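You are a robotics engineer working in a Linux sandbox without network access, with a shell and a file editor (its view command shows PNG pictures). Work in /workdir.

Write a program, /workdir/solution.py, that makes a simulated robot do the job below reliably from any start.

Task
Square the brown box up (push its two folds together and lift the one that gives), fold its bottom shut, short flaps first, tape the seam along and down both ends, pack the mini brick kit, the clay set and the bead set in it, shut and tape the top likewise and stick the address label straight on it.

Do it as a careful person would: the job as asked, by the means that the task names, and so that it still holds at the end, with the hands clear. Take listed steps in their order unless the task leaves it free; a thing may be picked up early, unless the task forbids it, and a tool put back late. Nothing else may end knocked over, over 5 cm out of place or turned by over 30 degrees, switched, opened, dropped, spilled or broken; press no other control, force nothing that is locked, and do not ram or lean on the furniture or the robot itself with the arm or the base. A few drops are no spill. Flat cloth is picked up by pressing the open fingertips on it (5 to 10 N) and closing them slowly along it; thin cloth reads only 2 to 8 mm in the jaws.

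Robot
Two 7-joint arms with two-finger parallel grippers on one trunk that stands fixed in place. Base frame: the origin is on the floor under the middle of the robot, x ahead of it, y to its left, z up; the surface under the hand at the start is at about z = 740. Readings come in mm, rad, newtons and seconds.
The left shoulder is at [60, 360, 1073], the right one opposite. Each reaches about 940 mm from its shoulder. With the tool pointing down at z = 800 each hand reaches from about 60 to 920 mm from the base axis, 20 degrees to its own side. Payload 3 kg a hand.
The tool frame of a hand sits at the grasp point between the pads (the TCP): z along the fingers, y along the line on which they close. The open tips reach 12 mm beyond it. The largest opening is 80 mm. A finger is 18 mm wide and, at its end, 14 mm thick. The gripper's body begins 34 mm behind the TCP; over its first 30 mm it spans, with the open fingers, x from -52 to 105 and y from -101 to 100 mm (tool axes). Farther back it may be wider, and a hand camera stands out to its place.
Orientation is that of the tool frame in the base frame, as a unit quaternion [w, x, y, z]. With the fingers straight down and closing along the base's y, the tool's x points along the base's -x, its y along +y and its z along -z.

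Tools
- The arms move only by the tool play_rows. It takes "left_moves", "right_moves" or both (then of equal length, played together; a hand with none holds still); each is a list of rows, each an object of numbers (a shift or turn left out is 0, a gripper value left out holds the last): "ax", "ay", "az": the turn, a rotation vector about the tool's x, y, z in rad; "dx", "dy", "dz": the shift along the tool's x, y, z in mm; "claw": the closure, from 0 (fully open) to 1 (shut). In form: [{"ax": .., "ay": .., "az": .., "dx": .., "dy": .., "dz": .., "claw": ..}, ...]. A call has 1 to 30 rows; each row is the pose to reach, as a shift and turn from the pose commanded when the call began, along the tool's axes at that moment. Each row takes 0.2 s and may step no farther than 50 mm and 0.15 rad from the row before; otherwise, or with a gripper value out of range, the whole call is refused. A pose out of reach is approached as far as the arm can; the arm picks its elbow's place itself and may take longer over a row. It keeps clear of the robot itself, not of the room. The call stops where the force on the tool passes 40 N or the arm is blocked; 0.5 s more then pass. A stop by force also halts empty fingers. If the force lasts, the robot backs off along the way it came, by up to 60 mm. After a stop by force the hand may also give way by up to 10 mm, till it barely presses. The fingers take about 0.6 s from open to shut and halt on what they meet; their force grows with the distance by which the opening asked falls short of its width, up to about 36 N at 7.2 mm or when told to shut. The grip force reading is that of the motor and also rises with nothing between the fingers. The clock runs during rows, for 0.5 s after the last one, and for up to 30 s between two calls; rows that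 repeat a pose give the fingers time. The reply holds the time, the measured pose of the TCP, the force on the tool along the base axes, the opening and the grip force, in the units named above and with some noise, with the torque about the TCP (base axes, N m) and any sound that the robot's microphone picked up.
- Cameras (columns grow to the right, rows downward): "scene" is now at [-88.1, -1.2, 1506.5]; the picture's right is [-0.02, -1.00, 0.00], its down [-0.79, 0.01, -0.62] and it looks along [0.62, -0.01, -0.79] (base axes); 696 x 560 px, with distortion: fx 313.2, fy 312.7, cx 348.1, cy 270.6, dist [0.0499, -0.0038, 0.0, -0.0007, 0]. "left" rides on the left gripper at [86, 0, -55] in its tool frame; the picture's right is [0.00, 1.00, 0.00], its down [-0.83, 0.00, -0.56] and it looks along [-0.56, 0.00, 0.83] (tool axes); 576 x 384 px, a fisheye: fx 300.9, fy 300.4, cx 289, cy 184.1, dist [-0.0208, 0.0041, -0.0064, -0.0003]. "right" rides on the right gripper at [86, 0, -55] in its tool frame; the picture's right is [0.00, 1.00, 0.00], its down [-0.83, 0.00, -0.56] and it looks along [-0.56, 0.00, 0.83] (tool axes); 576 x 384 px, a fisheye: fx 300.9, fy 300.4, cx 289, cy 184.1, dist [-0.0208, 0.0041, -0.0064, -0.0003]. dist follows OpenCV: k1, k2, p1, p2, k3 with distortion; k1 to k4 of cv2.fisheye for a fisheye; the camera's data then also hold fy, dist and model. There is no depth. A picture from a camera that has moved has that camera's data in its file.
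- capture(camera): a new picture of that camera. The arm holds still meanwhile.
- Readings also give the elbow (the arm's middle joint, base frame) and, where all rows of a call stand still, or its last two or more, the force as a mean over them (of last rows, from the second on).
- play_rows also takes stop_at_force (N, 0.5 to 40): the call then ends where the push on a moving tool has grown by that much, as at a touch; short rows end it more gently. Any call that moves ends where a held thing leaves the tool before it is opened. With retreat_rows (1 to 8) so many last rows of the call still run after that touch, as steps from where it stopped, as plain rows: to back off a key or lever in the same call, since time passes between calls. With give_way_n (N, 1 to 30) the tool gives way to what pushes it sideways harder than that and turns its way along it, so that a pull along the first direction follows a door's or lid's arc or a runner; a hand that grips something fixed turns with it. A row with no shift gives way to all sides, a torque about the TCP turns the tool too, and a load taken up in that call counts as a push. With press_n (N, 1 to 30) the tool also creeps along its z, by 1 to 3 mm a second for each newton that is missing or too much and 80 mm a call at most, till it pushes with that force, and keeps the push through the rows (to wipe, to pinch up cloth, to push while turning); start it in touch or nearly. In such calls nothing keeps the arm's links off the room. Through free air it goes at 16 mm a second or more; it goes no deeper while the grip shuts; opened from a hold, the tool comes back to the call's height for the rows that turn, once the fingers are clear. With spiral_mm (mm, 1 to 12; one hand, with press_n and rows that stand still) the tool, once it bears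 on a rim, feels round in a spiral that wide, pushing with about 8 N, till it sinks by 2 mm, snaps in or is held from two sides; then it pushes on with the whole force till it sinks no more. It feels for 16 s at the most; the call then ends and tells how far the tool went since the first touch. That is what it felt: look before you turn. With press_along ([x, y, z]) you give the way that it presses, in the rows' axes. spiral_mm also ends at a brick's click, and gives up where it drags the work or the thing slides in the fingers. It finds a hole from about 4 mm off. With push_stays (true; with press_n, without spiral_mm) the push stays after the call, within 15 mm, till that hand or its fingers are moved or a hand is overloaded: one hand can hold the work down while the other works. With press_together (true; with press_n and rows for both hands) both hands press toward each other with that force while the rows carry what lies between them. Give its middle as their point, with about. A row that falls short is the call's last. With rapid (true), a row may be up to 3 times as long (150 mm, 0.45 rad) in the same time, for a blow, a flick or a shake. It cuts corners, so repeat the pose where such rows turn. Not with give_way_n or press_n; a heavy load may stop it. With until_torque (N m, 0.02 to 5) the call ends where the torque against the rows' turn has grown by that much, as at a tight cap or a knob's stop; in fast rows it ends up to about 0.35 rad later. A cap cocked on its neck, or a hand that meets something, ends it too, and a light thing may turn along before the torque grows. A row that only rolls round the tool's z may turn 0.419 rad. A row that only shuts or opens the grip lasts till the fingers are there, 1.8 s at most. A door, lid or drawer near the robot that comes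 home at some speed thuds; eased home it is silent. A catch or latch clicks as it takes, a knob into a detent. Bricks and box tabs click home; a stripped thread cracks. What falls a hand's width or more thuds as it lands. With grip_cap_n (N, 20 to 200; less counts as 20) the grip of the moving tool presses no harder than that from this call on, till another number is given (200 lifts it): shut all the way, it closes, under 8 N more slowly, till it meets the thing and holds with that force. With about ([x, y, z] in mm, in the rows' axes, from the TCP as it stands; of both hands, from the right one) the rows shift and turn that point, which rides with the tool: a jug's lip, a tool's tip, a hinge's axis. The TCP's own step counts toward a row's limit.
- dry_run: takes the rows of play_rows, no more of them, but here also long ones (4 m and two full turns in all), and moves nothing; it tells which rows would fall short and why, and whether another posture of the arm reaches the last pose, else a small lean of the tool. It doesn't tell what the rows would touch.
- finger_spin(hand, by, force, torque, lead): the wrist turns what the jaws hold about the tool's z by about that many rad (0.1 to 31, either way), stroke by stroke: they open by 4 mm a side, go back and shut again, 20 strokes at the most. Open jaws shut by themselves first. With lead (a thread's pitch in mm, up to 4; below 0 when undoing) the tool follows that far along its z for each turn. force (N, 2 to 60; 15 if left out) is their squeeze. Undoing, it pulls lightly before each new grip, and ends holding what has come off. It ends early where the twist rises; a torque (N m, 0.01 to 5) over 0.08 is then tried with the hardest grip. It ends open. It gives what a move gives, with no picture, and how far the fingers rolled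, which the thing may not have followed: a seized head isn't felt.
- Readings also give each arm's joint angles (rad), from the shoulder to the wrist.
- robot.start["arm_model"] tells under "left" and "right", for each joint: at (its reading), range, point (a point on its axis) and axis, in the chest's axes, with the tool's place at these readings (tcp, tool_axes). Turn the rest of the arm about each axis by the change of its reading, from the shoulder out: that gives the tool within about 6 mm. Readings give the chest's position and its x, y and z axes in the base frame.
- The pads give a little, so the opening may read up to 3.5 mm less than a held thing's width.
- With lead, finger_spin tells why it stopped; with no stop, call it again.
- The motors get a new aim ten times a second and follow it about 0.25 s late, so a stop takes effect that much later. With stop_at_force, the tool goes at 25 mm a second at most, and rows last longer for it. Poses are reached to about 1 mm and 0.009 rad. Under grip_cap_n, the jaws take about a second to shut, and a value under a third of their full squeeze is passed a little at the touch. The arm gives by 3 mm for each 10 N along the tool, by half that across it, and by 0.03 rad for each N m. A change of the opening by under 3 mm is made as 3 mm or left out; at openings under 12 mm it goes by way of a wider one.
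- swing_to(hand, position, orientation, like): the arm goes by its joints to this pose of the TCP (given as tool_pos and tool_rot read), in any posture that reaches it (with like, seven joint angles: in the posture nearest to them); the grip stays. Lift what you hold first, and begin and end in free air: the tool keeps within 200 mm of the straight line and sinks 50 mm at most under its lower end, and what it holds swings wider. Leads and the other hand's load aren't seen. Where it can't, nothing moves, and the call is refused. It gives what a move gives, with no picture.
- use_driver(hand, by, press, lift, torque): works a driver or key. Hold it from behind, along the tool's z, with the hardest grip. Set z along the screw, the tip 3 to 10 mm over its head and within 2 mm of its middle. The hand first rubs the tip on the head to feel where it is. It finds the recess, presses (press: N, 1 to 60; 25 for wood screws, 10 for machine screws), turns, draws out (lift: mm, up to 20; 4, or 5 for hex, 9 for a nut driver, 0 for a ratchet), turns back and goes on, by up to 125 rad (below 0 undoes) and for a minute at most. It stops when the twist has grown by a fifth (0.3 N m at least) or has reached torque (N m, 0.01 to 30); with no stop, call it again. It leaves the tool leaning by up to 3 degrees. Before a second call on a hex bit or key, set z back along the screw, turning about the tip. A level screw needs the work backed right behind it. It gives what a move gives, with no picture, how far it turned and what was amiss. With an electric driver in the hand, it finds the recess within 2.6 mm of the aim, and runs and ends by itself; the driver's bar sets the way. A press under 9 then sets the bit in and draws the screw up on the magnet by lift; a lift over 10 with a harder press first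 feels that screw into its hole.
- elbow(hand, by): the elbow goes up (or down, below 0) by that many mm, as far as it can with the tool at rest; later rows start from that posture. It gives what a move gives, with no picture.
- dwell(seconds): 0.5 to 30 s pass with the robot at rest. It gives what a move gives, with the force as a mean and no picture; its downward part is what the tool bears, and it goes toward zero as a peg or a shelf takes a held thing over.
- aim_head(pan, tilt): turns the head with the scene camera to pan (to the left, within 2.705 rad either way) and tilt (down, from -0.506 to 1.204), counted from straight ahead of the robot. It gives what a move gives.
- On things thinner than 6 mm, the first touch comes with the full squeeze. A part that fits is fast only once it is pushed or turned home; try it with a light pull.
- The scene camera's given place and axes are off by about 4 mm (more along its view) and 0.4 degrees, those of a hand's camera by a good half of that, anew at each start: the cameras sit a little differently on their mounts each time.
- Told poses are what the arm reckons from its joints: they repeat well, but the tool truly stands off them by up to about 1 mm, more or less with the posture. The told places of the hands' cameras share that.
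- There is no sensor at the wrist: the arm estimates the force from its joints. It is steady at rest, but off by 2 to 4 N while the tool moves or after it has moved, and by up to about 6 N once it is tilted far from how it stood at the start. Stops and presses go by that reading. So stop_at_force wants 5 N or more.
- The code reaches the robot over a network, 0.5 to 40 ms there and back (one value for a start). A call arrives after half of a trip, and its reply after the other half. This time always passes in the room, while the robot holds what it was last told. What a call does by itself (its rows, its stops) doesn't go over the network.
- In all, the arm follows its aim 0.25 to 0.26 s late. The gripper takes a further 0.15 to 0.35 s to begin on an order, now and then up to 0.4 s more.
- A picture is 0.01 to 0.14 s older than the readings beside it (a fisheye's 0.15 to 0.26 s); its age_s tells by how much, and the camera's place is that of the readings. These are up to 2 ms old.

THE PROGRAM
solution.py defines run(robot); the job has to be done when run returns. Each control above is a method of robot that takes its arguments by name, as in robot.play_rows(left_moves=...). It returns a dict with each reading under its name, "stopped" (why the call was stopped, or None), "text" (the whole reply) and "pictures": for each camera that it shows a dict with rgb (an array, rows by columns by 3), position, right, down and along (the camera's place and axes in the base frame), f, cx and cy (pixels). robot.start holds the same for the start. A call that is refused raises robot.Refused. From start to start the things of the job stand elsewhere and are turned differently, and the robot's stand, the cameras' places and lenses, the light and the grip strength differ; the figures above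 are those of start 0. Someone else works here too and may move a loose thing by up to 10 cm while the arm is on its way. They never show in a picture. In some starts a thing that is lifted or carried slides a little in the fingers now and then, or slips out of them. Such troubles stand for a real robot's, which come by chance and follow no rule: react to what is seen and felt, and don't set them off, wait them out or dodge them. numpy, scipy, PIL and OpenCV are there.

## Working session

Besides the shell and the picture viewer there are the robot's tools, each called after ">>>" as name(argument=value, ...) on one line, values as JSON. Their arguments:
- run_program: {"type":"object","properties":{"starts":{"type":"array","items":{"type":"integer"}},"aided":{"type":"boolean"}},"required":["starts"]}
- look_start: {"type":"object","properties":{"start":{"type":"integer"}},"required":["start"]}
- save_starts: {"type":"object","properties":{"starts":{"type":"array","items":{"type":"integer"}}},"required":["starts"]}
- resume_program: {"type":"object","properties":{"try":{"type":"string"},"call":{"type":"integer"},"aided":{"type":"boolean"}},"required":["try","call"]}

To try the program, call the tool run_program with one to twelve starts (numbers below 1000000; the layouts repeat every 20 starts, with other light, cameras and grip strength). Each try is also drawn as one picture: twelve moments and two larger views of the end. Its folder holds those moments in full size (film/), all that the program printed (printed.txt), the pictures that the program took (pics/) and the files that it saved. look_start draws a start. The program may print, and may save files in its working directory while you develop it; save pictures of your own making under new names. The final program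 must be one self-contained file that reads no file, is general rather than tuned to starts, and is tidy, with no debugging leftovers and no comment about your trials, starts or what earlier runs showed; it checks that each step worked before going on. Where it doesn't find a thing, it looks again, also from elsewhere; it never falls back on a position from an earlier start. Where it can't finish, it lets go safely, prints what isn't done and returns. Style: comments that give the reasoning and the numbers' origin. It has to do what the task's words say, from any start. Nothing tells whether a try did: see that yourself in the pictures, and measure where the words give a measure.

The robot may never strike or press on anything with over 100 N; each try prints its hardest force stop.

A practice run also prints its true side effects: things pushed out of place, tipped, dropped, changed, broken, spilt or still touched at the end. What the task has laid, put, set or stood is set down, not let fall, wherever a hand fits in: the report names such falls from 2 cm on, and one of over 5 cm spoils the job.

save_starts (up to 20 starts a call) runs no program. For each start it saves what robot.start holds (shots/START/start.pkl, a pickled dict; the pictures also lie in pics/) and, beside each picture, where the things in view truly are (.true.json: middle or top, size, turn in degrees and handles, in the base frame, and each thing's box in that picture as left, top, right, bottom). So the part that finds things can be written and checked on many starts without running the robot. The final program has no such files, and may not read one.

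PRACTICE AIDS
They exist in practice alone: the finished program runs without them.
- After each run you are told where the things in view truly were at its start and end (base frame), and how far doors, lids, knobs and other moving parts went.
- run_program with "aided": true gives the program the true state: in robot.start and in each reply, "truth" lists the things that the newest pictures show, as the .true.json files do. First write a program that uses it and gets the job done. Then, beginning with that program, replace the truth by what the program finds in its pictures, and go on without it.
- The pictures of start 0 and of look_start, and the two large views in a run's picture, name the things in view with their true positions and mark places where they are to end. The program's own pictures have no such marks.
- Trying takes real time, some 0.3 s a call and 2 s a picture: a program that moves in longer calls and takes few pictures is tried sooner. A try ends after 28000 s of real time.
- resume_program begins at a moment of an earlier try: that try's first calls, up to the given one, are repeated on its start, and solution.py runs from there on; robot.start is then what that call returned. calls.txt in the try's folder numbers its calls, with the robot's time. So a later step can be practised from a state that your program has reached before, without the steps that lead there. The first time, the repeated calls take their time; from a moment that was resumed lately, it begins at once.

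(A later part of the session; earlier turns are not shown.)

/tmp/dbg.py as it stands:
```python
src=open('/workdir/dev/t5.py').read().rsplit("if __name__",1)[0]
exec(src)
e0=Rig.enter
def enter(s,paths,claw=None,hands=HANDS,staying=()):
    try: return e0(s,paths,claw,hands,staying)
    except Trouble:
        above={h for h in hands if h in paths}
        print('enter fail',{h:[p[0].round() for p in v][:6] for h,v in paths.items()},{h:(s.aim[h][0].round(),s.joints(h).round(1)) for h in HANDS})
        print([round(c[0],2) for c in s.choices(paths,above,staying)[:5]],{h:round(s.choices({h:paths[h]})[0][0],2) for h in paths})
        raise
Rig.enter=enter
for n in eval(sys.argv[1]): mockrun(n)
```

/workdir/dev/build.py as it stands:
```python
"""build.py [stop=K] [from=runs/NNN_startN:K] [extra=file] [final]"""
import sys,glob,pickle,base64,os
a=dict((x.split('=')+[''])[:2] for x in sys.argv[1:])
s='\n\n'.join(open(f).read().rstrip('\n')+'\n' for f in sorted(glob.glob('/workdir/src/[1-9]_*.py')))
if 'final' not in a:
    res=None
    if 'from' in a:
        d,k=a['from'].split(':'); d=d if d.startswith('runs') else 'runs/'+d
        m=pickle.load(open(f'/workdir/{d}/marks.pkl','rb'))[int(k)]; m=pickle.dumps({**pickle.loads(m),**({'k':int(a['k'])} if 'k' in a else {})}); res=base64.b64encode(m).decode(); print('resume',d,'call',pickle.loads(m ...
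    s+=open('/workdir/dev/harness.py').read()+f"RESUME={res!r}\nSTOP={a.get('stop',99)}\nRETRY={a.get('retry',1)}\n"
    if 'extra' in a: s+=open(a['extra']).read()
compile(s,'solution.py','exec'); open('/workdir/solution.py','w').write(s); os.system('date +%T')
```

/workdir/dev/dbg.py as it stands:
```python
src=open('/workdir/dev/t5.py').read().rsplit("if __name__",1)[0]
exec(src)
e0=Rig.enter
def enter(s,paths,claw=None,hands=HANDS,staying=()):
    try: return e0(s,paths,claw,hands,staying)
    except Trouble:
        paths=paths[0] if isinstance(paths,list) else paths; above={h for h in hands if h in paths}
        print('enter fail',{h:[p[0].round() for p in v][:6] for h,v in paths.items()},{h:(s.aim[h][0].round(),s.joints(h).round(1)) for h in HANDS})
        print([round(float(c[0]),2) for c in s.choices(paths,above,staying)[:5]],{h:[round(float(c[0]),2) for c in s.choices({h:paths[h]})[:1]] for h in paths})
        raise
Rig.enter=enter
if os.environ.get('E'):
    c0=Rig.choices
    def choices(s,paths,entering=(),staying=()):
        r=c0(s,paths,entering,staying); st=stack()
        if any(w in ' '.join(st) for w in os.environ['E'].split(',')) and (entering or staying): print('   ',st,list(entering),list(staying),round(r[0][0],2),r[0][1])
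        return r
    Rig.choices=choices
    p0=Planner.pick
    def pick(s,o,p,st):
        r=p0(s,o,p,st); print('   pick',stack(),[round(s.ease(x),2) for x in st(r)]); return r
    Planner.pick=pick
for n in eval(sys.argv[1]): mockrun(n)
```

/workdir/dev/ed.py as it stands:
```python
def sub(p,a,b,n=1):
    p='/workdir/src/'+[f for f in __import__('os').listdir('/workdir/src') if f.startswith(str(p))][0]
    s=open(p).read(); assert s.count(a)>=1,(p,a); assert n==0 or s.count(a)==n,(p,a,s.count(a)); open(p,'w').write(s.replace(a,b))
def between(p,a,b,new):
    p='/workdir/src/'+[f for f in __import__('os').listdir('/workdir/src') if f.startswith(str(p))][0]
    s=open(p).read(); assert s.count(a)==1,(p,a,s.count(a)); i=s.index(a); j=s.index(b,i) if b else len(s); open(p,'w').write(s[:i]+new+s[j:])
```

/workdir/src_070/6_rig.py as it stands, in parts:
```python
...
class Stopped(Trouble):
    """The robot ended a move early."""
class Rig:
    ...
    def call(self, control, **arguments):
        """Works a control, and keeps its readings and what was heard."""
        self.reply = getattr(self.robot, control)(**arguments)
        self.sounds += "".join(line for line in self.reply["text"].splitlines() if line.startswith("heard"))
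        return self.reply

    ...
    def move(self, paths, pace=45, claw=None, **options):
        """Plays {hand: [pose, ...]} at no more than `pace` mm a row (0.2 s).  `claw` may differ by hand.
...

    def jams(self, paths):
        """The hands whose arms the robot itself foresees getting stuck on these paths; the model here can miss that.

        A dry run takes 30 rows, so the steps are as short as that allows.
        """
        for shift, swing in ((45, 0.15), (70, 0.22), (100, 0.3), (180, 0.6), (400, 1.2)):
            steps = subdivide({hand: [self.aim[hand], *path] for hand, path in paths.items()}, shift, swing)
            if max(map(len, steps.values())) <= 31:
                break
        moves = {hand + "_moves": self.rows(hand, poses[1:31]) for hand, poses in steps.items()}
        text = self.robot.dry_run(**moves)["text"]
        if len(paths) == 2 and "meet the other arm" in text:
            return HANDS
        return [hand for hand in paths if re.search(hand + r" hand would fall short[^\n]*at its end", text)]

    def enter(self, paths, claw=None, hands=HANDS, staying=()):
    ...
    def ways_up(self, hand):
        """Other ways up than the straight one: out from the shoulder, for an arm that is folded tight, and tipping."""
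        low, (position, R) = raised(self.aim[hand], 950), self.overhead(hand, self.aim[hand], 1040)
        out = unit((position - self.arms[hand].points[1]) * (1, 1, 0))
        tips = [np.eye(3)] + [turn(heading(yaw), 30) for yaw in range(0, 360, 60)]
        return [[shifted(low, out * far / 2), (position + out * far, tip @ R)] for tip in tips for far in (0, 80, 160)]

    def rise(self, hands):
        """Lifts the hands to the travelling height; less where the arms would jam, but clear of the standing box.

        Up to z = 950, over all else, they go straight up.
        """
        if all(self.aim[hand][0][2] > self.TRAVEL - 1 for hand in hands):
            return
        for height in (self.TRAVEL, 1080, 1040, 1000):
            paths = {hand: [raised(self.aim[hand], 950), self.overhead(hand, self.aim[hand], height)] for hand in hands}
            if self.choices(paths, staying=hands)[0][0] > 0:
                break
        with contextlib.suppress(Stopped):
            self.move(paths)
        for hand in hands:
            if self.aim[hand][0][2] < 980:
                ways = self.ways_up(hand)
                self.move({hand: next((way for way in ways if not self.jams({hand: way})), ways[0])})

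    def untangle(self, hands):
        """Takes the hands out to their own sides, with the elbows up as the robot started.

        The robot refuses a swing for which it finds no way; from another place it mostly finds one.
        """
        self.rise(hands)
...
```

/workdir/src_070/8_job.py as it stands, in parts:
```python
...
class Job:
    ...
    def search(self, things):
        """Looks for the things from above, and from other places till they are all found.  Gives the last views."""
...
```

```bash
cd /workdir && cat runs/0[4-7]*/log.txt | grep " dry " | sed -E 's/#[0-9]+ //; s/row [0-9, ]+ \(/(/; s/\(row [0-9]+:/(/; s/short by [0-9.]+ mm and [0-9.]+ rad//g; s/(left|right)_moves//g' | cut -c1-200 | sort | uniq -c | sort -rn | head -40; sed -n 296,430p src/8_job.py
```

```text
   3461   dry   ok
    515   dry  ok
     22   dry  left hand would fall short: ( the arm would meet the other arm; ; another posture of the arm reaches the last pose)
      7   dry   left hand would fall short: ( the arm would meet the other arm; ; another posture of the arm reaches the last pose)
      6   dry  right hand would fall short: ( the arm would meet the robot's body; ; another posture of the arm reaches the last pose)
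      3   dry   right hand would fall short: ( the arm would meet the robot's body; ; another posture of the arm reaches the last pose)
      2   dry   left hand would fall short: ( joint 6 at its end (1 is at the shoulder); ; another posture of the arm reaches the last pose)
      1   dry  left hand would fall short: ( the arm would meet the robot's body; ; another posture of the arm reaches the last pose)
            if norm(place - self.flat.place) > 1:
                self.slide(place)
                continue
            self.rig.enter(squaring(place), claw=0.4)
            self.rig.go(folds(place, squeeze=-16, height=100))
            if self.still_there(self.flat, "scene", *HANDS):
                return
        raise Trouble("there is no room to square the box")

    def squeeze(self, u):
        """The force with which the hands press toward each other."""
        return (self.rig.force("left") - self.rig.force("right")) @ u / 2

    def open_up(self):
        """Pushes the folds together and lifts the right one, till the box stands open."""
        rig, place = self.rig, self.flat.place
        u, level = heading(place[2]), 0.0

        def hands(angle, overlap, height=0.0):
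            return folds(place, angle, overlap, level + height)

        def span():
            return (rig.pose("left")[0] - rig.pose("right")[0]) @ u

        # The crease is only 3.5 mm over the table, so the table's own height is felt first.
        rig.move(both([hands(FLAT_ANGLE, -20, height) for height in (25, 6)]), 25)
        rig.feel(lambda height: {"left": hands(FLAT_ANGLE, -20, height)["left"]}, lambda: rig.force("left")[2], 5,
                 np.arange(2.5, -6, -1.5))
        level = rig.pose("left")[0][2] + 0.8 - hands(FLAT_ANGLE, -20)["left"][0][2]
        for force in (28, 33, 37):  # the robot stops at 40 N
            rig.go(hands(FLAT_ANGLE, -16), 3)
            free = self.squeeze(u)
            overlap = rig.feel(lambda overlap: hands(FLAT_ANGLE, overlap), lambda: self.squeeze(u), 8,
                               np.arange(-2, 21, 3.0))
            if overlap is None:
                raise Trouble("the hands did not meet the box's folds")
            touch = overlap - GIVE * (self.squeeze(u) - free)
            rig.go(hands(7, touch + GIVE * 10), 6)
            shut = span()
            rig.go(hands(7, touch + GIVE * force), 4)  # the walls part at 13 to 24 N
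            rig.move(both([hands(14, touch + GIVE * 17), hands(21, touch + GIVE * 10)]), 7)
            if shut - span() > 7.5:  # the hands come 10 mm nearer on a box that opens, 5 mm on one that only tilts
                break
            rig.move(both([hands(7, touch + 3), hands(FLAT_ANGLE, touch + 3, 2)]), 8)
        else:
            raise Trouble("the box's folds did not give")
        rig.move(both([hands(angle, touch + np.interp(angle, (21, 45), (6, 1.5))) for angle in range(25, 91, 5)]), 10)

    def set_creases(self):
        """Shears the box well past square, so that its creases spring back to square and no farther."""
        rig, box = self.rig, opened(self.flat.place)
        rig.go({"right": overfold(box, -8)[0]}, 8)
        sunk = rig.feel(lambda sunk: {"right": overfold(box, sunk)[0]}, lambda: rig.force("right")[2], 8,
                        np.arange(-4, 19, 2.0))
        rig.move({"left": stepping_back(rig.aim["left"], box)}, 35)
        slid = np.zeros(3)
        for pose in overfold(box, sunk or 0):
            rig.go({"right": shifted(pose, slid)}, 7)
            # Shearing takes under 8 N.  A box that slides instead stays too high, and the hand has to catch up.
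            while rig.force("right")[2] > 17 and norm(slid) < 60:
                slid += box.u * 6
                rig.go({"right": shifted(pose, slid)}, 7)
        box = box.moved(box.place + slid)
        rig.call("dwell", seconds=9)  # card takes a set with time
        way = overfold(box)
        rig.move({"right": way[::-1]}, 9)
        rig.move({"right": [shifted(way[0], Z * 10 - box.u * 12), shifted(way[0], Z * 130 - box.u * 30)]}, 25)
        self.see_box(box)

    # ------------------------------------------------------------------------------ turning the box
    def approach(self, paths, claw, prepare=tuple):
        """Brings the hands to the start of paths(), and again if the box is then seen to have been moved.

        prepare() may put hands over that start beforehand, in postures of its choice; it gives their names.
        """
        for last in (False, True):
            planned = paths()
            self.make_room(sweep(planned))
            staying = prepare()
            self.rig.enter(planned, claw, [hand for hand in HANDS if hand not in staying], staying)
            self.rig.go({hand: path[0] for hand, path in planned.items()})
            if last or self.box_stayed():
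                return
            self.see_box()

    def carry(self, planned):
        """Takes the box by its end walls and sets it down as planned."""
        rig = self.rig

        def renewed():
            return Carry(self.box, planned.goal, planned.roll)

        self.make_room(Planner.carry_points(planned))
        self.approach(lambda: renewed().whole(), Carry.CLAW)
        carry = renewed()
        rig.move(both(carry.arrive()), 25)
        gap = rig.feel(lambda gap: carry.hands(0, gap), lambda: self.squeeze(carry.box.u), 8, np.arange(4, -12, -1.5))
        if gap is None:
            raise Trouble("the hands did not meet the box's ends")
        way, arrived = carry.travel(gap), self.box.moved(carry.goal.place, carry.goal.tilt)
        try:
            rig.go(way[0], 20)
            rig.move(both(way), 25)
        except Stopped:  # a fall would knock the box out of square, so it goes back the way it came
            done = np.argmin([norm(poses["left"][1] - rig.aim["left"][1]) for poses in way[:-1]])
            rig.move(both(way[done::-1] + [carry.hands(0, gap, 12)]), 15)
            self.land(carry, 0, gap)
            self.see_box(self.box, arrived)  # unless the stop loosened the hold, and it stayed behind
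            raise
        self.land(carry, 1, gap)
        self.box = arrived
        self.see_box()

    def land(self, carry, share, gap):
        """Lowers the box till the table bears it, and lets go."""
        rig = self.rig
        rise = rig.feel(lambda rise: carry.hands(share, gap, rise), lambda: sum(rig.force(hand)[2] for hand in HANDS),
                        6, np.arange(6, -9, -2.0))
        rise = (rise or 0) + 1
        rig.move(both([carry.hands(share, 3, rise), carry.hands(share, 12, rise)]), 4)
        rig.move(both(carry.leave(share)[1:]), 30)

    def turn_bottom_up(self):
        if self.box.tilt == 90:
            self.carry(self.plan.to_bottom_work(self.box))

    def lay_down(self):
        if self.box.tilt == 180:
            self.carry(self.plan.to_side(self.box))

    def stand_up(self):
        if self.box.tilt == 90:
            self.carry(self.plan.to_upright(self.box))

    def bring_near(self):
```

```bash
cd /workdir && grep -l "dry.*robot's body" runs/0[4-7]*/log.txt; for f in $(grep -l "dry.*robot's body" runs/0[4-7]*/log.txt | grep -v start95); do echo $f; grep -v "capture\|find \|refit" $f | grep -B2 -A5 "dry.*robot's body" | cut -c1-330 | head -24; done
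```

```text
runs/048_start58/log.txt
runs/049_start35/log.txt
runs/056_start35/log.txt
runs/070_start95/log.txt
runs/048_start58/log.txt
  #124 157s swing swing_to R[ 470 -430 1130] F[-1  0  1] w79.8 qr[-0.1 -0.4 -0.   2.4 -0.   1.2 -0.2] 
  #125 161s enter L[ 244 -168 1130] F[ 2  3 -2] w80.0 
  #126 dry left_moves left hand would fall short: row 2 (row 2: the arm would meet the robot's body; short by 7.0 mm and 0.0 rad; another posture of the arm reaches the last pose)
  #127 165s swing swing_to R[ 507 -279 1130] F[ 0 -1  0] w79.8 qr[ 0.2 -0.  -0.2  1.9  0.2  1.7 -2.7] 
  #128 167s enter R[ 507 -279 1130] F[ 0  0 -1] w23.9 
  #129 dry right_moves left_moves ok
  #130 168s approach L[ 244 -168 1065] F[ 2  3 -2] w80.0 R[ 507 -279 1048] F[ 1 -1  1] w23.9 
  #134 170s fold_long_flaps L[ 267 -179 1016] F[ 1  3 -2] w80.0 R[ 474 -265  990] F[1 0 0] w23.9 
runs/049_start35/log.txt
  #137 179s swing swing_to L[ 416 -229  943] F[-3  2 18] w79.9 R[ 387 -521 1130] F[-3  0 -2] w64.3 qr[-2.4  1.4  2.3  2.6 -0.9  1.4  0.1] box[ 358 -153 876] y-109 w88 b92,95,90,90 t-0,-0,6,-0 
  #138 179s enter L[ 416 -229  942] F[-3  2 18] w79.9 R[ 387 -520 1130] F[-2  0 -2] w64.3 
  #139 dry right_moves left_moves right hand would fall short: row 3 (row 3: the arm would meet the robot's body; short by 164.0 mm and 0.0 rad; another posture of the arm reaches the last pose)
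  #140 181s take_gun L[ 416 -229  942] F[-2  1 17] w79.9 R[ 387 -520  879] F[ 0  0 -1] w64.3 
  #142 182s take_gun L[ 416 -229  942] F[-3  2 18] w79.9 R[ 389 -519  815] F[-3 -1 -2] w64.3 
  #143 185s take_gun L[ 416 -229  942] F[-3  2 18] w79.9 R[ 389 -519  769] F[-1  0 -2] w64.3 
  #144 186s grip L[ 416 -229  942] F[-2  1 17] w79.9 R[ 388 -519  769] F[-1  0 -1] w21.8 gun@[-42  17  14] y10 t0 g41 box[ 357 -153 876] y-109 w88 b92,95,90,90 t-0,-0,6,-0 
  #145 191s take_gun L[ 416 -229  942] F[-2  1 17] w79.9 R[ 409 -349 1225] F[ 4  0 -4] w21.8 gun@[-42  17  13] y-20 t75 g40 
runs/056_start35/log.txt
  #149 189s swing swing_to L[ 417 -230  942] F[-2  2 18] w79.9 T[-0.4 -0.3 -0. ] R[ 399 -518 1131] F[-1  1 -1] w64.3 qr[-2.4  1.4  2.3  2.6 -0.9  1.4  0.1] box[ 357 -154 876] y-109 w88 b92,95,90,90 t0,-0,6,-0 
  #150 190s enter L[ 417 -230  942] F[-2  2 18] w79.9 T[-0.4 -0.3 -0.1] R[ 399 -518 1131] F[-1  1 -1] w64.3 
  #151 dry right_moves left_moves right hand would fall short: row 2, 3 (row 2: the arm would meet the robot's body; short by 136.0 mm and 0.0 rad; another posture of the arm reaches the last pose)
  #152 192s take_gun L[ 417 -230  943] F[-2  1 17] w79.9 T[-0.4 -0.3  0. ] R[ 399 -518  879] F[ 0  1 -1] w64.3 
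  #154 193s take_gun L[ 417 -230  942] F[-1  2 18] w79.9 T[-0.4 -0.3  0.1] R[ 386 -520  814] F[-2  0 -1] w64.3 
  #155 195s take_gun L[ 417 -230  942] F[-2  2 18] w79.9 T[-0.4 -0.3 -0. ] R[ 386 -518  769] F[ 0  0 -1] w64.3 
  #156 197s grip L[ 417 -230  942] F[-2  1 18] w79.9 T[-0.4 -0.3 -0. ] R[ 386 -520  769] F[0 0 0] w32.4 
  #157 198s take_gun L[ 417 -230  942] F[-2  2 18] w79.9 T[-0.3 -0.3 -0. ] R[ 404 -516  770] F[-1  0 -2] w32.4 
```

```bash
cd /workdir && sed -n 430,560p src/8_job.py; cat dev/all.sh; sed -n 1,200p dev/mock.py
```

```text
    def bring_near(self):
        """Draws the upright box to its work place by one flap."""
        rig, goal = self.rig, self.plan.top_work(self.box)

        def way(hand, end):
            boxes = [self.box.moved(place) for place in np.linspace(self.box.place, goal.place, 5)]
            return alone(hand, [pinch_flap(self.box, hand, end, 70)] + [pinch_flap(box, hand, end) for box in boxes])

        hand, end = max(itertools.product(HANDS, (1, -1)), key=lambda grip: self.plan.ease(way(*grip)))
        self.make_room(goal.room(), goal)
        self.approach(lambda: way(hand, end), 0.3)
        path = way(hand, end)[hand]
        rig.move({hand: path[:2]}, 20)
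        rig.grip(hand, 1)
        rig.move({hand: path[2:]}, 10)
        rig.grip(hand, 0.5)
        rig.go({hand: shifted(path[-1], Z * 70)}, 25)
        self.box = self.box.moved(goal.place)
        self.see_box()

    # ------------------------------------------------------------------------------ the flaps
    def fold_short_flaps(self):
        """Folds both short flaps in as far as there is room under them, so that they stay down."""
        rig, empty = self.rig, self.box.tilt == 180
        if not empty:
            self.see_box()
        track = SHORT_TRACK + (DEEP_TRACK if empty else [(34, -16)])
        self.approach(lambda: both(short_flaps(self.box, track)), 0)
        poses = short_flaps(self.box, track)
        rig.move(both(poses[:2]), 25)
        rig.move(both(poses[2:]), 6)
        rig.call("dwell", seconds=1.5)
        pressing = {hand: rig.force(hand) for hand in HANDS}
        rig.move(both(poses[:6:-1] + short_flaps(self.box, [(35, 0), (35, 60)])), 12)
        if min(norm(pressing[hand] - rig.force(hand)) for hand in HANDS) < 3:  # a folded flap pushes back with 8 N
            raise Trouble("a short flap was not felt under the fingers")
        self.box.flaps[self.box.upper][:2] = 95 if empty else 67  # what is left of 165 and 120 degrees

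    def hold_down(self, hand, pose, force, first=-3.0):
        """Lowers a hand toward pose(0) till it presses with that force.  It has to get there, within 5 mm."""
        rig, depth = self.rig, first
        while depth < 12:
            rig.go({hand: pose(depth)})
            missing = force - (rig.force(hand)[2] - self.unloaded[hand])
            if missing < 1.5:
                break
            depth += np.clip(0.25 * missing, 1, 2.5)  # the arm gives by about 0.25 mm a newton
        if abs(rig.pose(hand)[0][2] - pose(0)[0][2]) > 5:
            raise Trouble("the flaps do not lie flat")
        return depth

    def unload(self, *hands):
        """Notes what the hands' force readings are in free air."""
        self.unloaded.update({hand: self.rig.force(hand)[2] for hand in hands})

    def press_far_flap(self):
        """It lies on the short flaps, and takes about 12 N to hold all three down."""
        self.hold_down("right", lambda depth: far_flap(self.box, [(46, 14 - depth)])[0], 16, 6)

    def fold_long_flaps(self):
        """Folds the far flap and then the near one.  The left hand stays on them, as they would spring up."""
        rig = self.rig

        def left_first():
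            """The left arm keeps its posture till the tape is on, so it chooses first."""
            rig.untangle(["right"])
            rig.enter(shutting(self.box, self.gun.place), 0, hands=["left"])
            return ["left"]

        self.see_box()
        if not self.plan.can_shut(self.box):
            self.carry(self.plan.back_to_work(self.box))
        self.approach(lambda: long_flaps(self.box), {"left": 0, "right": 0.7}, left_first)
        left, right = long_flaps(self.box).values()
        if self.box.splayed:
            count = len(SCOOP_TRACK) + 1
            rig.go({"left": left[1]}, 8)
            rig.move({"right": right[:3]}, 30)
            self.unload("right")
            rig.move({"right": right[3:count]}, 8)
            self.press_far_flap()
            rig.move({"left": left[count:count + 3]}, 25)
            self.unload("left")
            self.take_over(left[count + 3:])
        else:
            count = len(LONG_TRACK)
            rig.move({"left": left[:2], "right": right[:2]}, 25)
            self.unload(*HANDS)
            rig.move({"left": left[2:count], "right": right[2:count]}, 6)
            self.press_far_flap()
            self.take_over(left[count:])

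    def take_over(self, way):
        """The left hand brings the near flap down and takes the far one over from the right hand."""
        rig, box = self.rig, self.box
        rig.move({"left": way}, 8)
        depth = self.hold_down("left", lambda depth: near_flap(box, 90, depth), 15)
        rig.go({"right": shifted(rig.aim["right"], Z * 45 + box.v * 25)}, 12)
        self.hold_down("left", lambda depth: near_flap(box, 90, depth), 19, depth)
        box.flaps[box.upper] = 90
        # The box may have crept meanwhile, and tape takes only within about 15 mm of the seam.
        rig.enter({"right": [shifted(vantage(box.place, "right"), (70, 110, 30))]}, 0.2)
        seen, match = box.refit(rig.look("scene", "right"), spread=6.0, loose=0.5)
        if match > 0.5:
            self.box = seen

    # ------------------------------------------------------------------------------ taping
    def gun_seated(self):
        """The handle reads 22 mm in the jaws, and more when it has turned or slid in them."""
        return abs(self.rig.opening("right") - 22) < 1.2

    def take_gun(self, paths, staying=()):
        """Grips the gun by its handle, in a posture from which the right arm can follow paths()."""
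        rig = self.rig
        for _ in range(5):
            rig.enter(paths(), 0.2, [hand for hand in HANDS if hand not in staying], staying)
            rig.go({"right": grasp_at(self.gun.place, (GUN_GRIP + Z * 110, lean(X)))})
            before = self.gun.place
            if not self.gun.find(rig.look("right")):
                rig.rise(["right"])
                self.gun.find(rig.look("right", "scene"))
                continue
            if apart(self.gun.place, before) > 18:
                continue
            # The fingers come down behind the roll and go up to it; 4 mm too far only shifts the gun.
            pose, ahead = grasp_at(self.gun.place, GUN_GRASP), heading(self.gun.place[2])
            try:
                rig.go({"right": shifted(pose, Z * 45 - ahead * 14)})
                rig.move({"right": [shifted(pose, -ahead * 14)]}, stop_at_force=12)
                rig.grip("right", 0.6)
                rig.go({"right": shifted(pose, ahead * 4)}, 4)
cd /workdir/dev; (OMP_NUM_THREADS=1 python dbg.py "range(0,20,2)" > /tmp/a.txt 2>&1 &  OMP_NUM_THREADS=1 python dbg.py "range(1,20,2)" > /tmp/b.txt 2>&1; wait); cat /tmp/a.txt /tmp/b.txt | sed 's/  */ /g; s/\[ /[/g' | cut -c1-330
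exec(open('/workdir/dev/core.py').read())
import time
def layout(n):
    n%=20; T=truths(n); L=pickle.load(open('/workdir/dev/layouts.pkl','rb'))[n]; out={'edge':(L[1][0][0],X.copy())}
    extra={6:{'red tape gun':dict(centre=[429,-596],yaw=10)},15:{'red tape gun':dict(centre=[429,-496],yaw=10)}}
    T.update(extra.get(n,{}))
    for k in('brown box','mini brick kit','clay set','bead set','address label','red tape gun','box leaflet'):
        if k in T: out[k]=true_place(k,T[k])
        else: out[k]=None
    return out
def true_place(k,g):
    c=vec(*g['centre'][:2],g['yaw'])
    if k=='brown box': c[:2]+=85*heading(c[2])[:2]; c[2]+=180
    if k=='box leaflet': c[2]+=90; c[:2]-=92*heading(c[2])[:2]
    if k=='address label': c[2]+=270
    return c
def q2R(q): return Rotation.from_quat([q[1],q[2],q[3],q[0]]).as_matrix()
def stack():
    f=sys._getframe(); st=[]
    while f:
        if f.f_code.co_filename.endswith(('8_job.py','6_rig.py')) and f.f_code.co_name not in('call','move','go'): st.append(f'{f.f_code.co_name}:{f.f_lineno}')
        f=f.f_back
    return st
class Mock:
    class Refused(Exception): pass
    def __init__(s,n):
        s.start=pickle.load(open(f'/workdir/shots/{n%20}/start.pkl','rb')); s.arms={h:Arm(s.start,h) for h in HANDS}
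        s.q={h:np.array([s.start[h+'_joint angles']]) for h in HANDS}; s.cmd={h:(np.array(s.start[h+'_tool_pos']),q2R(s.start[h+'_tool_rot'])) for h in HANDS}
        s.w={h:80. for h in HANDS}; s.t=0; s.calls=0; s.swings=0; s.gap=999; s.room=9
    def reply(s,text=''):
        s.calls+=1; r=dict(stopped=None,text=text,clock=round(s.t,1))
        for h in HANDS:
            p,R,_,_=s.arms[h].forward(s.q[h]); x,y,z,w=Rotation.from_matrix(R[0]).as_quat()
            r.update({h+'_tool_pos':p[0].tolist(),h+'_tool_rot':[w,x,y,z],h+'_ft_force':[0,0,0],h+'_wrist_torque':[0,0,0],h+'_grip_width':s.w[h],h+'_joint angles':s.q[h][0].tolist()})
        return r
    def play_rows(s,**kw):
        rows={h:kw[h+'_moves'] for h in HANDS if h+'_moves' in kw}; base=dict(s.cmd); s.t+=.5
        assert len({len(r) for r in rows.values()})==1
        for i in range(len(next(iter(rows.values())))):
            s.t+=.2
            for h in rows:
                r=rows[h][i]; p=base[h][0]+base[h][1]@[r['dx'],r['dy'],r['dz']]; R=base[h][1]@Rotation.from_rotvec([r['ax'],r['ay'],r['az']]).as_matrix()
                assert norm(p-s.cmd[h][0])<50 and norm(rotvec(R.T@s.cmd[h][1]))<.15
                s.cmd[h]=(p,R)
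                if 'claw' in r: assert 0<=r['claw']<=1; s.w[h]=80*(1-r['claw'])
                for _ in range(5): s.q[h],miss=s.arms[h].approach(s.q[h],(p,R))
                a=s.arms[h]; rm=np.minimum(s.q[h]-a.low,a.high-s.q[h]).min()
                if rm<s.room: s.room=rm; s.lim=f"{stack()} {h} row {i} {p.round()} {s.q[h][0]}"
                if miss[0]>.01: return s.reply(f'{h} out of reach {s.q[h]}')
            (cl,rl),(cr,rr)=(s.arms[h].balls(s.q[h]) for h in HANDS); d=cdist(cl[0],cr[0])-rl[:,None]-rr
            if d.min()<s.gap:
                s.gap=d.min(); f=sys._getframe(); st=[]
                while f: 
                    if f.f_code.co_filename.endswith(('8_job.py',)): st.append(f'{f.f_code.co_name}:{f.f_lineno}')
                    f=f.f_back
                s.where=f"{st} row {i} balls {[int(x) for x in np.unravel_index(d.argmin(),d.shape)]} L{s.cmd['left'][0].round()} {s.q['left'][0]} R{s.cmd['right'][0].round()} {s.q['right'][0]}"
        return s.reply()
    def swing_to(s,hand,position,orientation,like):
        s.q[hand]=np.array([like]); s.cmd[hand]=(np.array(position),q2R(orientation)); s.t+=3; s.swings+=1
        for _ in range(20): s.q[hand],_m=s.arms[hand].approach(s.q[hand],s.cmd[hand])
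        return s.reply()
    def dry_run(s,**k): return dict(text='')
    def dwell(s,seconds): s.t+=seconds; return s.reply()
    def aim_head(s,**k): return s.reply()
```

```bash
cd /workdir && PYTHONPATH=dev python - <<'E'
from ed import *
sub(6,'''    def jams(self, paths):
        """The hands whose arms the robot itself foresees getting stuck on these paths; the model here can miss that.

        A dry run takes 30 rows, so the steps are as short as that allows.
        """''','''    def jams(self, paths, why="at its end"):
        """The hands whose arms the robot itself foresees getting stuck on these paths; the model here can miss that.

        A dry run takes 30 rows, so the steps are as short as that allows.  Long steps cut corners and may
        meet what the path does not, so as a rule only a joint at its end counts.
        """''')
sub(6,'''re.search(hand + r" hand would fall short[^\\n]*at its end", text)]''','''re.search(hand + r" hand would fall short[^\\n]*" + why, text)]''')
sub(6,'''        for hand in hands:
            if self.aim[hand][0][2] < 980:
                ways = self.ways_up(hand)
                self.move({hand: next((way for way in ways if not self.jams({hand: way})), ways[0])})
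''','''        for hand in hands:
            for elbow in (0, 60, -120):  # with the elbow elsewhere, other ways are open
                if self.aim[hand][0][2] < 980:
                    with contextlib.suppress(Stopped, self.robot.Refused, StopIteration):
                        if elbow:
                            self.call("elbow", hand=hand, by=elbow)
                        self.move({hand: next(way for way in self.ways_up(hand) if not self.jams({hand: way}, why=""))})
            if self.aim[hand][0][2] < 980:
                raise Stopped(f"the {hand} hand finds no way up")
''')
E
cat dev/harness.py; python dev/build.py from=070_start95:13 stop=15
```

```text
# ================================================================================== DEV HARNESS
import pickle, base64, time, traceback, sys, builtins
np.set_printoptions(suppress=True, precision=1, linewidth=220)
LOG = open('log.txt', 'w')
def log(*a):
    LOG.write(' '.join(str(x) for x in a).replace('np.float64', '') + '\n'); LOG.flush()
class Proxy:
    def __init__(s, robot, n, T):
        s.r = robot; s.n = n; s.T = T; s.Refused = robot.Refused; s.start = dict(robot.start); s.note(s.start); s.clock = s.start.get('clock', 0); s.last = s.start
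    def note(s, r):
        for t in r.get('truth') or []: s.T[t['name']] = t
    def __getattr__(s, name):
        f = getattr(s.r, name)
        def g(**k):
            fr = sys._getframe(1); where = []
            while fr:
                if fr.f_code.co_name not in ('call', 'g', '<lambda>', 'run', '<module>', 'move', 'go') and fr.f_locals.get('self').__class__.__name__ in ('Job', 'Rig'): where.append(fr.f_code.co_name)
                fr = fr.f_back
            try: r = f(**k)
            except s.r.Refused as e:
                log('   REFUSED', name, e); raise
            s.n += 1
            for t in r.get('truth') or []:
                old = s.T.get(t['name'])
                if old and t['name'] in ('red tape gun', 'mini brick kit', 'clay set', 'bead set', 'label feeder', 'brown box'):
                    d = norm(np.subtract(t['centre'], old['centre'])); rr = r if 'left_tool_pos' in r else s.last
                    near = min(norm(np.subtract(rr[h + '_tool_pos'], old['centre'])) for h in HANDS)
                    if d > 15 and max(rr[h + '_finger_force'] for h in HANDS) < 4 and (t['name'] != 'brown box' or max(norm(rr[h + '_ft_force']) for h in HANDS) < 6 and where[:1] not in (['carry'], ['open_up'], ['set_creases'])):
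                        log(f"   MOVED {t['name']} {old['centre']} -> {t['centre']} yaw {old['yaw']}->{t['yaw']} tilt {t.get('tilt')} hand at {near:.0f}")
            s.note(r)
            if name == 'play_rows' and 'left_joint angles' in s.last: record('rows', k, {h: (s.last[h + '_joint angles'], r[h + '_joint angles'], s.rig.aim[h]) for h in HANDS}, r['stopped'] or 'out of reach' in r['text'])
            if name == 'dry_run':
                log(f'  #{s.n} dry', *k, r['text'][:330] if 'short' in r['text'] else 'ok'); return r
            if name == 'capture': log(f'  #{s.n} capture', k['camera']); return r
            s.clock = r['clock']; s.last = r
            o = f"  #{s.n} {r['clock']:.0f}s {where[0] if where else ''}{'' if name == 'play_rows' else ' ' + name}"
            for h in HANDS:
                if h + '_moves' in k or k.get('hand') == h or norm(r[h + '_ft_force']) > 6:
                    o += f" {h[0].upper()}{np.round(r[h + '_tool_pos']).astype(int)} F{np.round(r[h + '_ft_force']).astype(int)} w{r[h + '_grip_width']:.1f}"
                    if norm(r[h + '_wrist_torque']) > .45: o += f" T{np.array(r[h + '_wrist_torque'])}"
            for t in r.get('truth') or []:
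                for h in HANDS:
                    if t['name'] in ('red tape gun', 'mini brick kit', 'clay set', 'bead set', 'address label') and r[h + '_finger_force'] > 4:
                        w, x, y, z = r[h + '_tool_rot']; d = (np.array(t['centre']) - r[h + '_tool_pos']) @ Rotation.from_quat([x, y, z, w]).as_matrix()
                        if norm(d) < 90: o += f" {t['name'][-3:]}@{np.round(d).astype(int)} y{t['yaw']:.0f} t{t.get('tilt', 0):.0f} g{r[h + '_finger_force']:.0f}"
            (cl, rl), (cr, rr) = (s.arms[h].balls(np.array([r[h + '_joint angles']])) for h in HANDS); d = cdist(cl[0], cr[0]) - rl[:, None] - rr
            bad = r['stopped'] or 'out of reach' in r['text']
            if d.min() < 40 or bad: o += f" gap{d.min():.0f}{tuple(int(x) for x in np.unravel_index(d.argmin(), d.shape))}"
            if bad or name == 'swing_to': o += ''.join(f" q{h[0]}{np.array(r[h + '_joint angles'])}" for h in HANDS if bad or h == k['hand'])
            if r['stopped']: o += ' STOP ' + str(r['stopped'])
            for line in r['text'].splitlines():
                if line.startswith('heard') or 'out of reach' in line: o += ' | ' + line[:420]
            log(o + ' ' + s.brief())
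            return r
        return g
    def brief(s):
        if 'brown box left wall' not in s.T: return ''
        T = s.T; o = f"box{np.round(T['brown box']['centre']).astype(int)} y{T['brown box']['yaw']:.0f} w{T['brown box left wall']['now']:.0f} "
        for end in ('bottom', 'top'):
            o += end[0] + ','.join(f"{T[k]['now']:.0f}" if k in T else '?' for k in (f'brown box {w} {end} flap' for w in ('left', 'right', 'back', 'front'))) + ' '
        o = o.replace('  ', ' ')
        if o == getattr(s, 'said', None): return ''
        s.said = o; return o
    def box_place(s):
        T = s.T
        if not all(f'brown box {w} wall' in T for w in ('back',)): return None
        a, b = np.array(T['brown box']['centre']), np.array(T['brown box back wall']['centre'])
        return np.r_[(a + b) / 2, T['brown box']['yaw'], T['brown box']['tilt']]
TRUE_NAMES = {'brown box': 'brown box', 'brick kit': 'mini brick kit', 'tape gun': 'red tape gun', 'leaflet': 'box leaflet'}
def true_place(k, g):
    c = vec(*g['centre'][:2], g['yaw'])
    if k == 'brown box': c[:2] += 85 * heading(c[2])[:2]; c[2] += 180
    if k == 'box leaflet': c[2] += 90; c[:2] -= 92 * heading(c[2])[:2]
    if k == 'address label': c[2] += 270
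    return c
RECORD = open('record.pkl', 'wb')
def record(*a): pickle.dump(a, RECORD); RECORD.flush()
def instrument(P):
    v0 = View.__init__
    def init(self, pic, balls, cast=None, shift=0.0):
        v0(self, pic, balls, cast, shift); self.n = P.n; record('view', P.n, {k: v for k, v in pic.items() if k != 'rgb'}, balls, cast, shift)
    View.__init__ = init
    f0 = Thing.find
    def find(self, views):
        record('find', self.name, self.place, [v.n for v in views], dict(P.T))
        t = time.process_time(); ok = f0(self, views); k = TRUE_NAMES.get(self.name, self.name); o = f'  find {self.name}: {self.place if ok else "NO"} ({time.process_time() - t:.1f}s)'
        if ok and k in P.T:
            e = self.place - true_place(k, P.T[k]); e[2] = wrap(e[2], 180); o += f' err {e}'
        log(o); return ok
    Thing.find = find
    r0 = Box.refit
    def refit(self, views, *a, **k):
        record('refit', freeze(self), [v.n for v in views], a, k, dict(P.T))
        box, match = r0(self, views, *a, **k)
        log(f'  refit {self.place} -> {box.place} skew {box.skew:.1f} flaps {box.flaps.round()} match {match:.2f} true {P.box_place()}'); return box, match
    Box.refit = refit
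def run(robot):
    state = pickle.loads(base64.b64decode(RESUME)) if RESUME else None
    P = Proxy(robot, state['n'] if state else 0, state['T'] if state else {})
    if state:
        P.start.update({k: v for k, v in state['last'].items() if k not in P.start}); P.start['arm_model'] = state['arm_model']
    job = Job(P); P.rig = job.rig; P.arms = job.rig.arms; instrument(P)
    if state:
        job.__dict__.update(thaw(state['job'])); job.rig.aim, job.rig.casts, job.rig.first = state['aim'], state['casts'], state['first']; job.rig.shifts = state.get('shifts', {})
    first = state['k'] if state else 0; marks = {}; stages0 = job.stages; skip = [first]
    class Halt(BaseException): pass
    def mark(k):
        marks.setdefault(k, pickle.dumps(dict(k=k, n=P.n, T=P.T, job=freeze({a: b for a, b in job.__dict__.items() if a not in ('rig', 'stages', 'clear_hands')}), aim=job.rig.aim, casts=job.rig.casts, shifts=job.rig.shifts, first=job.rig.first,
                                     arm_model=P.start['arm_model'], last={a: b for a, b in P.last.items() if a not in ('pictures', 'truth')})))
        pickle.dump(marks, open('marks.pkl', 'wb'))
    def wrapped(k, step):
        def f():
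            if k < skip[0]: return
            skip[0] = 0; t = time.process_time(); mark(k)
            if k >= STOP: raise Halt
            log(f'== {k} {step.__name__} (call {P.n}, {P.clock:.0f}s)')
            try: step()
            except Exception as e:
                log(traceback.format_exc()); builtins.print(f'[{k} {step.__name__} call {P.n}]', end=' ')
                if not RETRY: builtins.print(repr(e)); raise Halt
                raise
            log(f'   cpu {time.process_time() - t:.1f}')
        return f
    count = itertools.count()
    job.stages = lambda: [(what, [wrapped(next(count), step) for step in steps]) for what, steps in stages0()]
    try: job.work(); mark(next(count))
    except Halt: pass
    except Exception: log(traceback.format_exc()); builtins.print(traceback.format_exc()[-400:])
    if 'after' in globals(): after(job, P)
    log(f'== end (call {P.n}, {P.clock:.0f}s)')
def freeze(o):
    if isinstance(o, dict): return {k: freeze(v) for k, v in o.items()}
    if isinstance(o, list): return [freeze(v) for v in o]
    if type(o).__name__ in ('Thing', 'Label', 'Leaflet', 'Box', 'FlatBox'): return {'__class__': type(o).__name__, **o.__dict__}
    return o
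def thaw(o):
    if isinstance(o, list): return [thaw(v) for v in o]
    if isinstance(o, dict) and '__class__' in o:
        if o['__class__'] == 'Box': return Box(o['place'], o['tilt'], o['flaps'], o['skew'])
        n = o['name']
        t = FlatBox() if n == 'brown box' else Label() if o['__class__'] == 'Label' else Leaflet() if o['__class__'] == 'Leaflet' else set_of(n) if n in SETS else Thing(n, o['colour'], o['shape'], o['body'])
        t.place = o['place']; return t
    if isinstance(o, dict): return {k: thaw(v) for k, v in o.items()}
    return o
12:09:37
resume runs/070_start95 call 247
```

>>> resume_program(try="runs/070_start95", call=247, aided=true)

```text
start 95: the program ran to its end; ended at 379 s after 72 calls; force stops 0; side effects: none; picture: runs/071_start95/film.png
truly, at the start (base frame, mm): brown box middle [420.0, -55.0, 742.0], turned -90.0 degrees; mini brick kit middle [308.0, 217.0, 760.0], turned 74.0 degrees; brown box inside top [375.0, -55.0, 828.0], turned -90.0 degrees; clay set middle [408.0, 239.0, 760.0], turned 96.0 degrees; bead set middle [647.0, -61.0, 757.0], turned 80.0 degrees; address label middle [520.0, 220.0, 815.0], turned -90.0 degrees; box leaflet middle [819.0, -160.0, 873.0], turned -90.0 degrees; brown box back top flap middle [514.0, -225.0, 752.0], turned to 0.0 degrees (shut 90.0, open 0.0); label feeder middle [546.0, 220.0, 777.0], turned -90.0 degrees; brown box front top flap middle [514.0, -55.0, 742.0], turned to 0.0 degrees (shut 90.0, open 0.0); brown box back wall middle [420.0, -225.0, 752.0], turned to 178.0 degrees (shut 90.0, open 0.0); brown box left top flap middle [510.0, -20.0, 749.0], turned to 0.0 degrees (shut 90.0, open 0.0); brown box left wall middle [420.0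, -20.0, 749.0], turned to 2.0 degrees (shut 90.0, open 0.0); brown box back bottom flap middle [326.0, -225.0, 752.0], turned to 0.0 degrees (shut 90.0, open 0.0); red tape gun middle [429.0, -496.0, 769.0], turned 10.0 degrees; brown box front bottom flap middle [326.0, -55.0, 742.0], turned to 0.0 degrees (shut 90.0, open 0.0)
truly, at the end (base frame, mm): brown box middle [547.0, -160.0, 792.0], turned -91.0 degrees; mini brick kit middle [308.0, 217.0, 760.0], turned 74.0 degrees; brown box inside top [460.0, -159.0, 748.0], turned -91.0 degrees; clay set middle [408.0, 239.0, 760.0], turned 96.0 degrees; bead set middle [647.0, -61.0, 757.0], turned 80.0 degrees; address label middle [520.0, 220.0, 815.0], turned -90.0 degrees; brown box left top flap middle [461.0, -39.0, 882.0], turned to -0.0 degrees (shut 90.0, open 0.0); brown box right top flap middle [458.0, -283.0, 882.0], turned to -0.0 degrees (shut 90.0, open 0.0); brown box front top flap middle [546.0, -160.0, 886.0], turned to 1.2 degrees (shut 90.0, open 0.0); brown box left wall middle [461.0, -39.0, 792.0], turned to 88.7 degrees (shut 90.0, open 0.0); brown box right wall middle [458.0, -283.0, 792.0], turned to 88.7 degrees (shut 90.0, open 0.0); brown box back top flap middle [374.0, -162.0, 886.0], turned to 1.3 degrees (shut 90.0, open 0.0); red tape gun middle [427.0, -496.0, 769.0], turned 11.0 degrees; label feeder middle [546.0, 220.0, 777.0], turned -90.0 degrees; brown box left bottom flap middle [462.0, -82.0, 746.0], turned to 90.8 degrees (shut 90.0, open 0.0); brown box right bottom flap middle [458.0, -240.0, 746.0], turned to 90.5 degrees (shut 90.0, open 0.0)
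truly, parts that move: brown box back top flap turns from 90 (shut) to 0 (open) degrees: 0 at the start, 0 to 5.8 on the way, 1.3 at the end; brown box front top flap turns from 90 (shut) to 0 (open) degrees: 0 at the start, -0.9 to 1.5 on the way, 1.2 at the end; brown box back wall turns from 90 (shut) to 0 (open) degrees: 178 at the start, 45.1 to 178 on the way, 91.3 at the end; brown box left top flap turns from 90 (shut) to 0 (open) degrees: 0 at the start, 0 to 0 on the way, -0 at the end; brown box left wall turns from 90 (shut) to 0 (open) degrees: 2 at the start, 2 to 134.9 on the way, 88.7 at the end; brown box back bottom flap turns from 90 (shut) to 0 (open) degrees: 0 at the start, 0 to 90.5 on the way, 90 at the end; brown box front bottom flap turns from 90 (shut) to 0 (open) degrees: 0 at the start, 0 to 90.4 on the way, 90.3 at the end; brown box left bottom flap turns from 90 (shut) to 0 (open) degrees: 0 at the start, 0 to 165.1 on the way, 90.8 at the end
```

```bash
cd /workdir; grep -v "capture\|find \|refit" runs/071_start95/log.txt | cut -c1-300 | head -30; cat runs/071_start95/printed.txt
```

```text
== 13 lay_down (call 247, 296s)
  #248 298s rise L[ 385 -153 1004] F[ 2  2 -1] w79.9 R[ 399 -519  894] F[ 0 -1 -1] w64.1 gap195(15, 6) ql[-0.3  1.1  1.6  2.2 -1.9  1.4  1.8] qr[-2.4  1.1  1.6  2.8 -1.5  0.8  0.2] | right hand out of reach, approached as far as the arm can: row 1 (row 1: the arm would meet the robot's body; short b
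  #249 dry right_moves right hand would fall short: row 1, 2, 3, 4 (row 1: the arm would meet the robot's body; short by 28.0 mm and 0.0 rad; another posture of the arm reaches the last pose)
  #250 dry right_moves ok
  #251 299s rise R[ 471 -552 1041] F[ 0  0 -2] w64.1 
  #252 304s swing swing_to L[ 503  -10 1130] F[ 0 -1  2] w79.9 ql[-2.1 -0.7  2.2  1.4  1.4  2.4 -1.1] 
  #253 308s swing swing_to R[ 412 -368 1130] F[ 1 -2  1] w64.1 qr[-1.9 -0.4  1.3  2.2  0.9  2.3 -1.5] 
  #254 310s enter L[ 503  -10 1130] F[ 2 -2  1] w30.6 R[ 412 -368 1130] F[ 2 -3  1] w30.2 
  #255 dry left_moves right_moves ok
  #256 311s approach L[ 535  -22 1002] F[ 0 -2  0] w30.6 R[ 413 -368 1002] F[ 3 -1  2] w30.2 
  #260 313s carry L[522 -58 892] F[ 1 -2  2] w30.6 R[ 424 -333  892] F[ 2 -1  3] w30.2 
  #261 314s feel L[520 -62 892] F[ 1 -1  2] w30.6 R[ 426 -330  892] F[ 2 -2  1] w30.2 
  #262 314s feel L[520 -63 892] F[ 1 -1  1] w30.6 R[ 426 -329  892] F[ 2 -2  1] w30.2 
  #263 315s feel L[520 -64 892] F[ 1 -1  1] w30.6 R[ 427 -327  893] F[ 2 -2  2] w30.2 
  #264 316s feel L[520 -65 892] F[1 0 1] w30.6 R[ 427 -326  892] F[ 1 -3  2] w30.2 box[ 355 -152 876] y-109 w89 b94,94,90,90 t-0,-0,2,2 
  #265 317s feel L[520 -65 892] F[1 3 3] w30.6 R[ 428 -326  892] F[ 0 -5  2] w30.2 box[ 356 -152 876] y-109 w89 b94,94,90,90 t-0,-0,1,2 
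  #266 317s feel L[520 -65 892] F[3 7 2] w30.6 R[ 428 -325  892] F[-1 -8  2] w30.2 
  #267 319s carry L[ 521  -65 1011] F[3 7 0] w30.2 R[ 428 -325 1010] F[ -1 -10   0] w30.2 box[ 358 -151 990] y-109 w89 b94,94,90,90 t-0,-0,1,2 
  #268 324s carry L[445 -21 878] F[ 1  7 -1] w30.6 R[ 444 -298  878] F[ 0 -9  1] w30.2 box[ 461 -158 752] y-90 w89 b93,92,90,90 t-0,-0,1,1 
  #269 324s feel L[445 -22 873] F[ 0  8 -1] w30.6 R[ 444 -298  872] F[ 0 -8  0] w30.2 box[ 460 -158 746] y-90 w89 b93,92,90,90 t-0,-0,1,1 
  #270 325s feel L[444 -22 870] F[0 9 0] w30.6 R[ 444 -298  871] F[ 1 -8 -1] w30.2 box[ 460 -159 744] y-90 w89 b93,92,90,90 t-0,-0,1,1 
  #271 326s feel L[445 -22 869] F[2 9 1] w30.6 R[ 444 -298  869] F[ 1 -9 -1] w30.2 box[ 461 -158 743] y-90 w89 b93,92,90,90 t-0,-0,1,1 
  #272 326s feel L[444 -22 867] F[2 7 2] w30.2 R[ 444 -298  868] F[ 0 -8  0] w30.2 box[ 461 -158 742] y-90 w89 b93,92,90,90 t-0,-0,1,1 
  #273 327s feel L[445 -22 865] F[1 8 2] w30.2 R[ 444 -298  866] F[ 0 -8  2] w30.2 
  #274 328s feel L[445 -22 864] F[2 8 3] w30.2 R[ 444 -298  864] F[ 0 -8  2] w30.2 
  #275 328s feel L[445 -22 862] F[2 8 2] w30.2 R[ 444 -298  861] F[ 1 -9  1] w30.2 
  #276 329s feel L[445 -22 860] F[2 8 2] w30.2 R[ 444 -298  860] F[ 1 -8  1] w30.2 
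  #277 331s land L[444 -10 868] F[ 2 -1 -1] w30.6 R[ 444 -310  868] F[1 0 1] w30.2 box[ 458 -158 742] y-89 w89 b92,92,90,90 t-0,-0,1,1 
  #278 332s land L[444  23 976] F[ 1  0 -2] w30.6 R[ 444 -343  976] F[2 0 0] w30.2 
  #279 334s rise L[ 444   23 1130] F[ 2  0 -2] w30.6 R[ 444 -344 1131] F[ 1  0 -1] w30.2 
```

```bash
cd /workdir && python dev/lint.py; cp -r src src_071; timeout 570 bash dev/all.sh | cut -c1-200
```

```text
unused def __getattr__
unused attr said
no doc ['Proxy', 'instrument', 'run', 'thaw', '__init__', '__init__', '__init__', '__init__', '__getattr__', 'brief', 'wrapped', 'g', 'f']
long [2501, 2509, 2517, 2520, 2521, 2523, 2531, 2535, 2536, 2537, 2538, 2540, 2541, 2550, 2552, 2561, 2573, 2578, 2587, 2593, 2596, 2600, 2601, 2626, 2633, 2637] 2639
 0 [440 -180 68] guns [460 -200 90] [430 -150 68] clL(room 2) beR brL clR beR guns | sim 631s swings 17 cpu 21
 2 clL slide[-15. 30. 0.] [440 -180 68] guns [480 -140 90] [430 -150 68] brR clR beR guns | sim 644s swings 25 cpu 25
 4 [470 -180 68] guns [500 -240 90] [470 -120 68] brL clL beR gun | sim 597s swings 16 cpu 17
 6 brR [440 -180 68] gun drag[0. 60. 0.] beL [480 -200 90] lim14=0.00 [430 -150 68] beL brR clR beL guns | sim 691s swings 29 cpu 29
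 8 brL slide[-30. 0. 8.] [440 -180 68] guns [480 -180 90] [430 -150 68] brL clR beL guns | sim 641s swings 25 cpu 20
10 [440 -180 68] guns [480 -180 90] [430 -150 68] brL clR beL(room 3) guns | sim 605s swings 22 cpu 16
12 [440 -180 68] gun [480 -180 100] [430 -210 61] brL clR beR guns | sim 612s swings 25 cpu 24
14 [440 -180 68] guns [480 -160 90] [430 -150 68] brL clR beL(room 4) guns | sim 617s swings 24 cpu 17
16 slide[0. -15. 0.] [440 -180 68] guns beR [480 -180 90] [430 -150 68] beR brL clR beR guns | sim 652s swings 20 cpu 21
18 slide[-30. 15. 16.] [450 -210 68] gap6=20 gun [500 -300 110] [490 -270 54] brR clR beL guns | sim 622s swings 20 cpu 95
 1 [440 -180 68] guns [460 -180 90] [430 -150 68] brL clR beR guns | sim 604s swings 20 cpu 17
 3 slide[-15. 0. 0.] [420 -150 68] guns [480 -160 90] [420 -150 68] beL brR clR beL guns | sim 650s swings 25 cpu 27
 5 slide[0. 30. 0.] [440 -180 68] guns [460 -180 90] [430 -210 61] brL clR beL guns | sim 614s swings 20 cpu 25
 7 [440 -180 68] guns [480 -220 90] [430 -150 68] brR clR beL guns | sim 594s swings 17 cpu 17
 9 slide[0. -15. 8.] clL slide[0. 0. 8.] [430 -180 68] gap6=30 guns [480 -180 90] lim14=0.05 [410 -150 68] beL brR clR beL guns | sim 698s swings 32 cpu 35
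11 [440 -180 68] guns [480 -180 90] [430 -150 68] beR brL clL beR guns gap29=28 | sim 640s swings 28 cpu 18
13 [440 -180 68] guns [480 -140 90] [430 -150 68] beR brL clR beR guns | sim 614s swings 20 cpu 18
15 [440 -180 68] guns [460 -160 90] drag[0. 40. 0.] beL [430 -150 68] beL brR drag[-20. -20. 0.] clR beL guns | sim 686s swings 28 cpu 20
17 slide[-15. -15. 0.] [440 -180 68] guns [480 -180 90] [430 -150 68] brL clR beR guns | sim 628s swings 25 cpu 18
19 [440 -180 68] guns [480 -180 90] [430 -150 68] brL clR drag[-20. -20. 0.] beR guns | sim 626s swings 22 cpu 19
```

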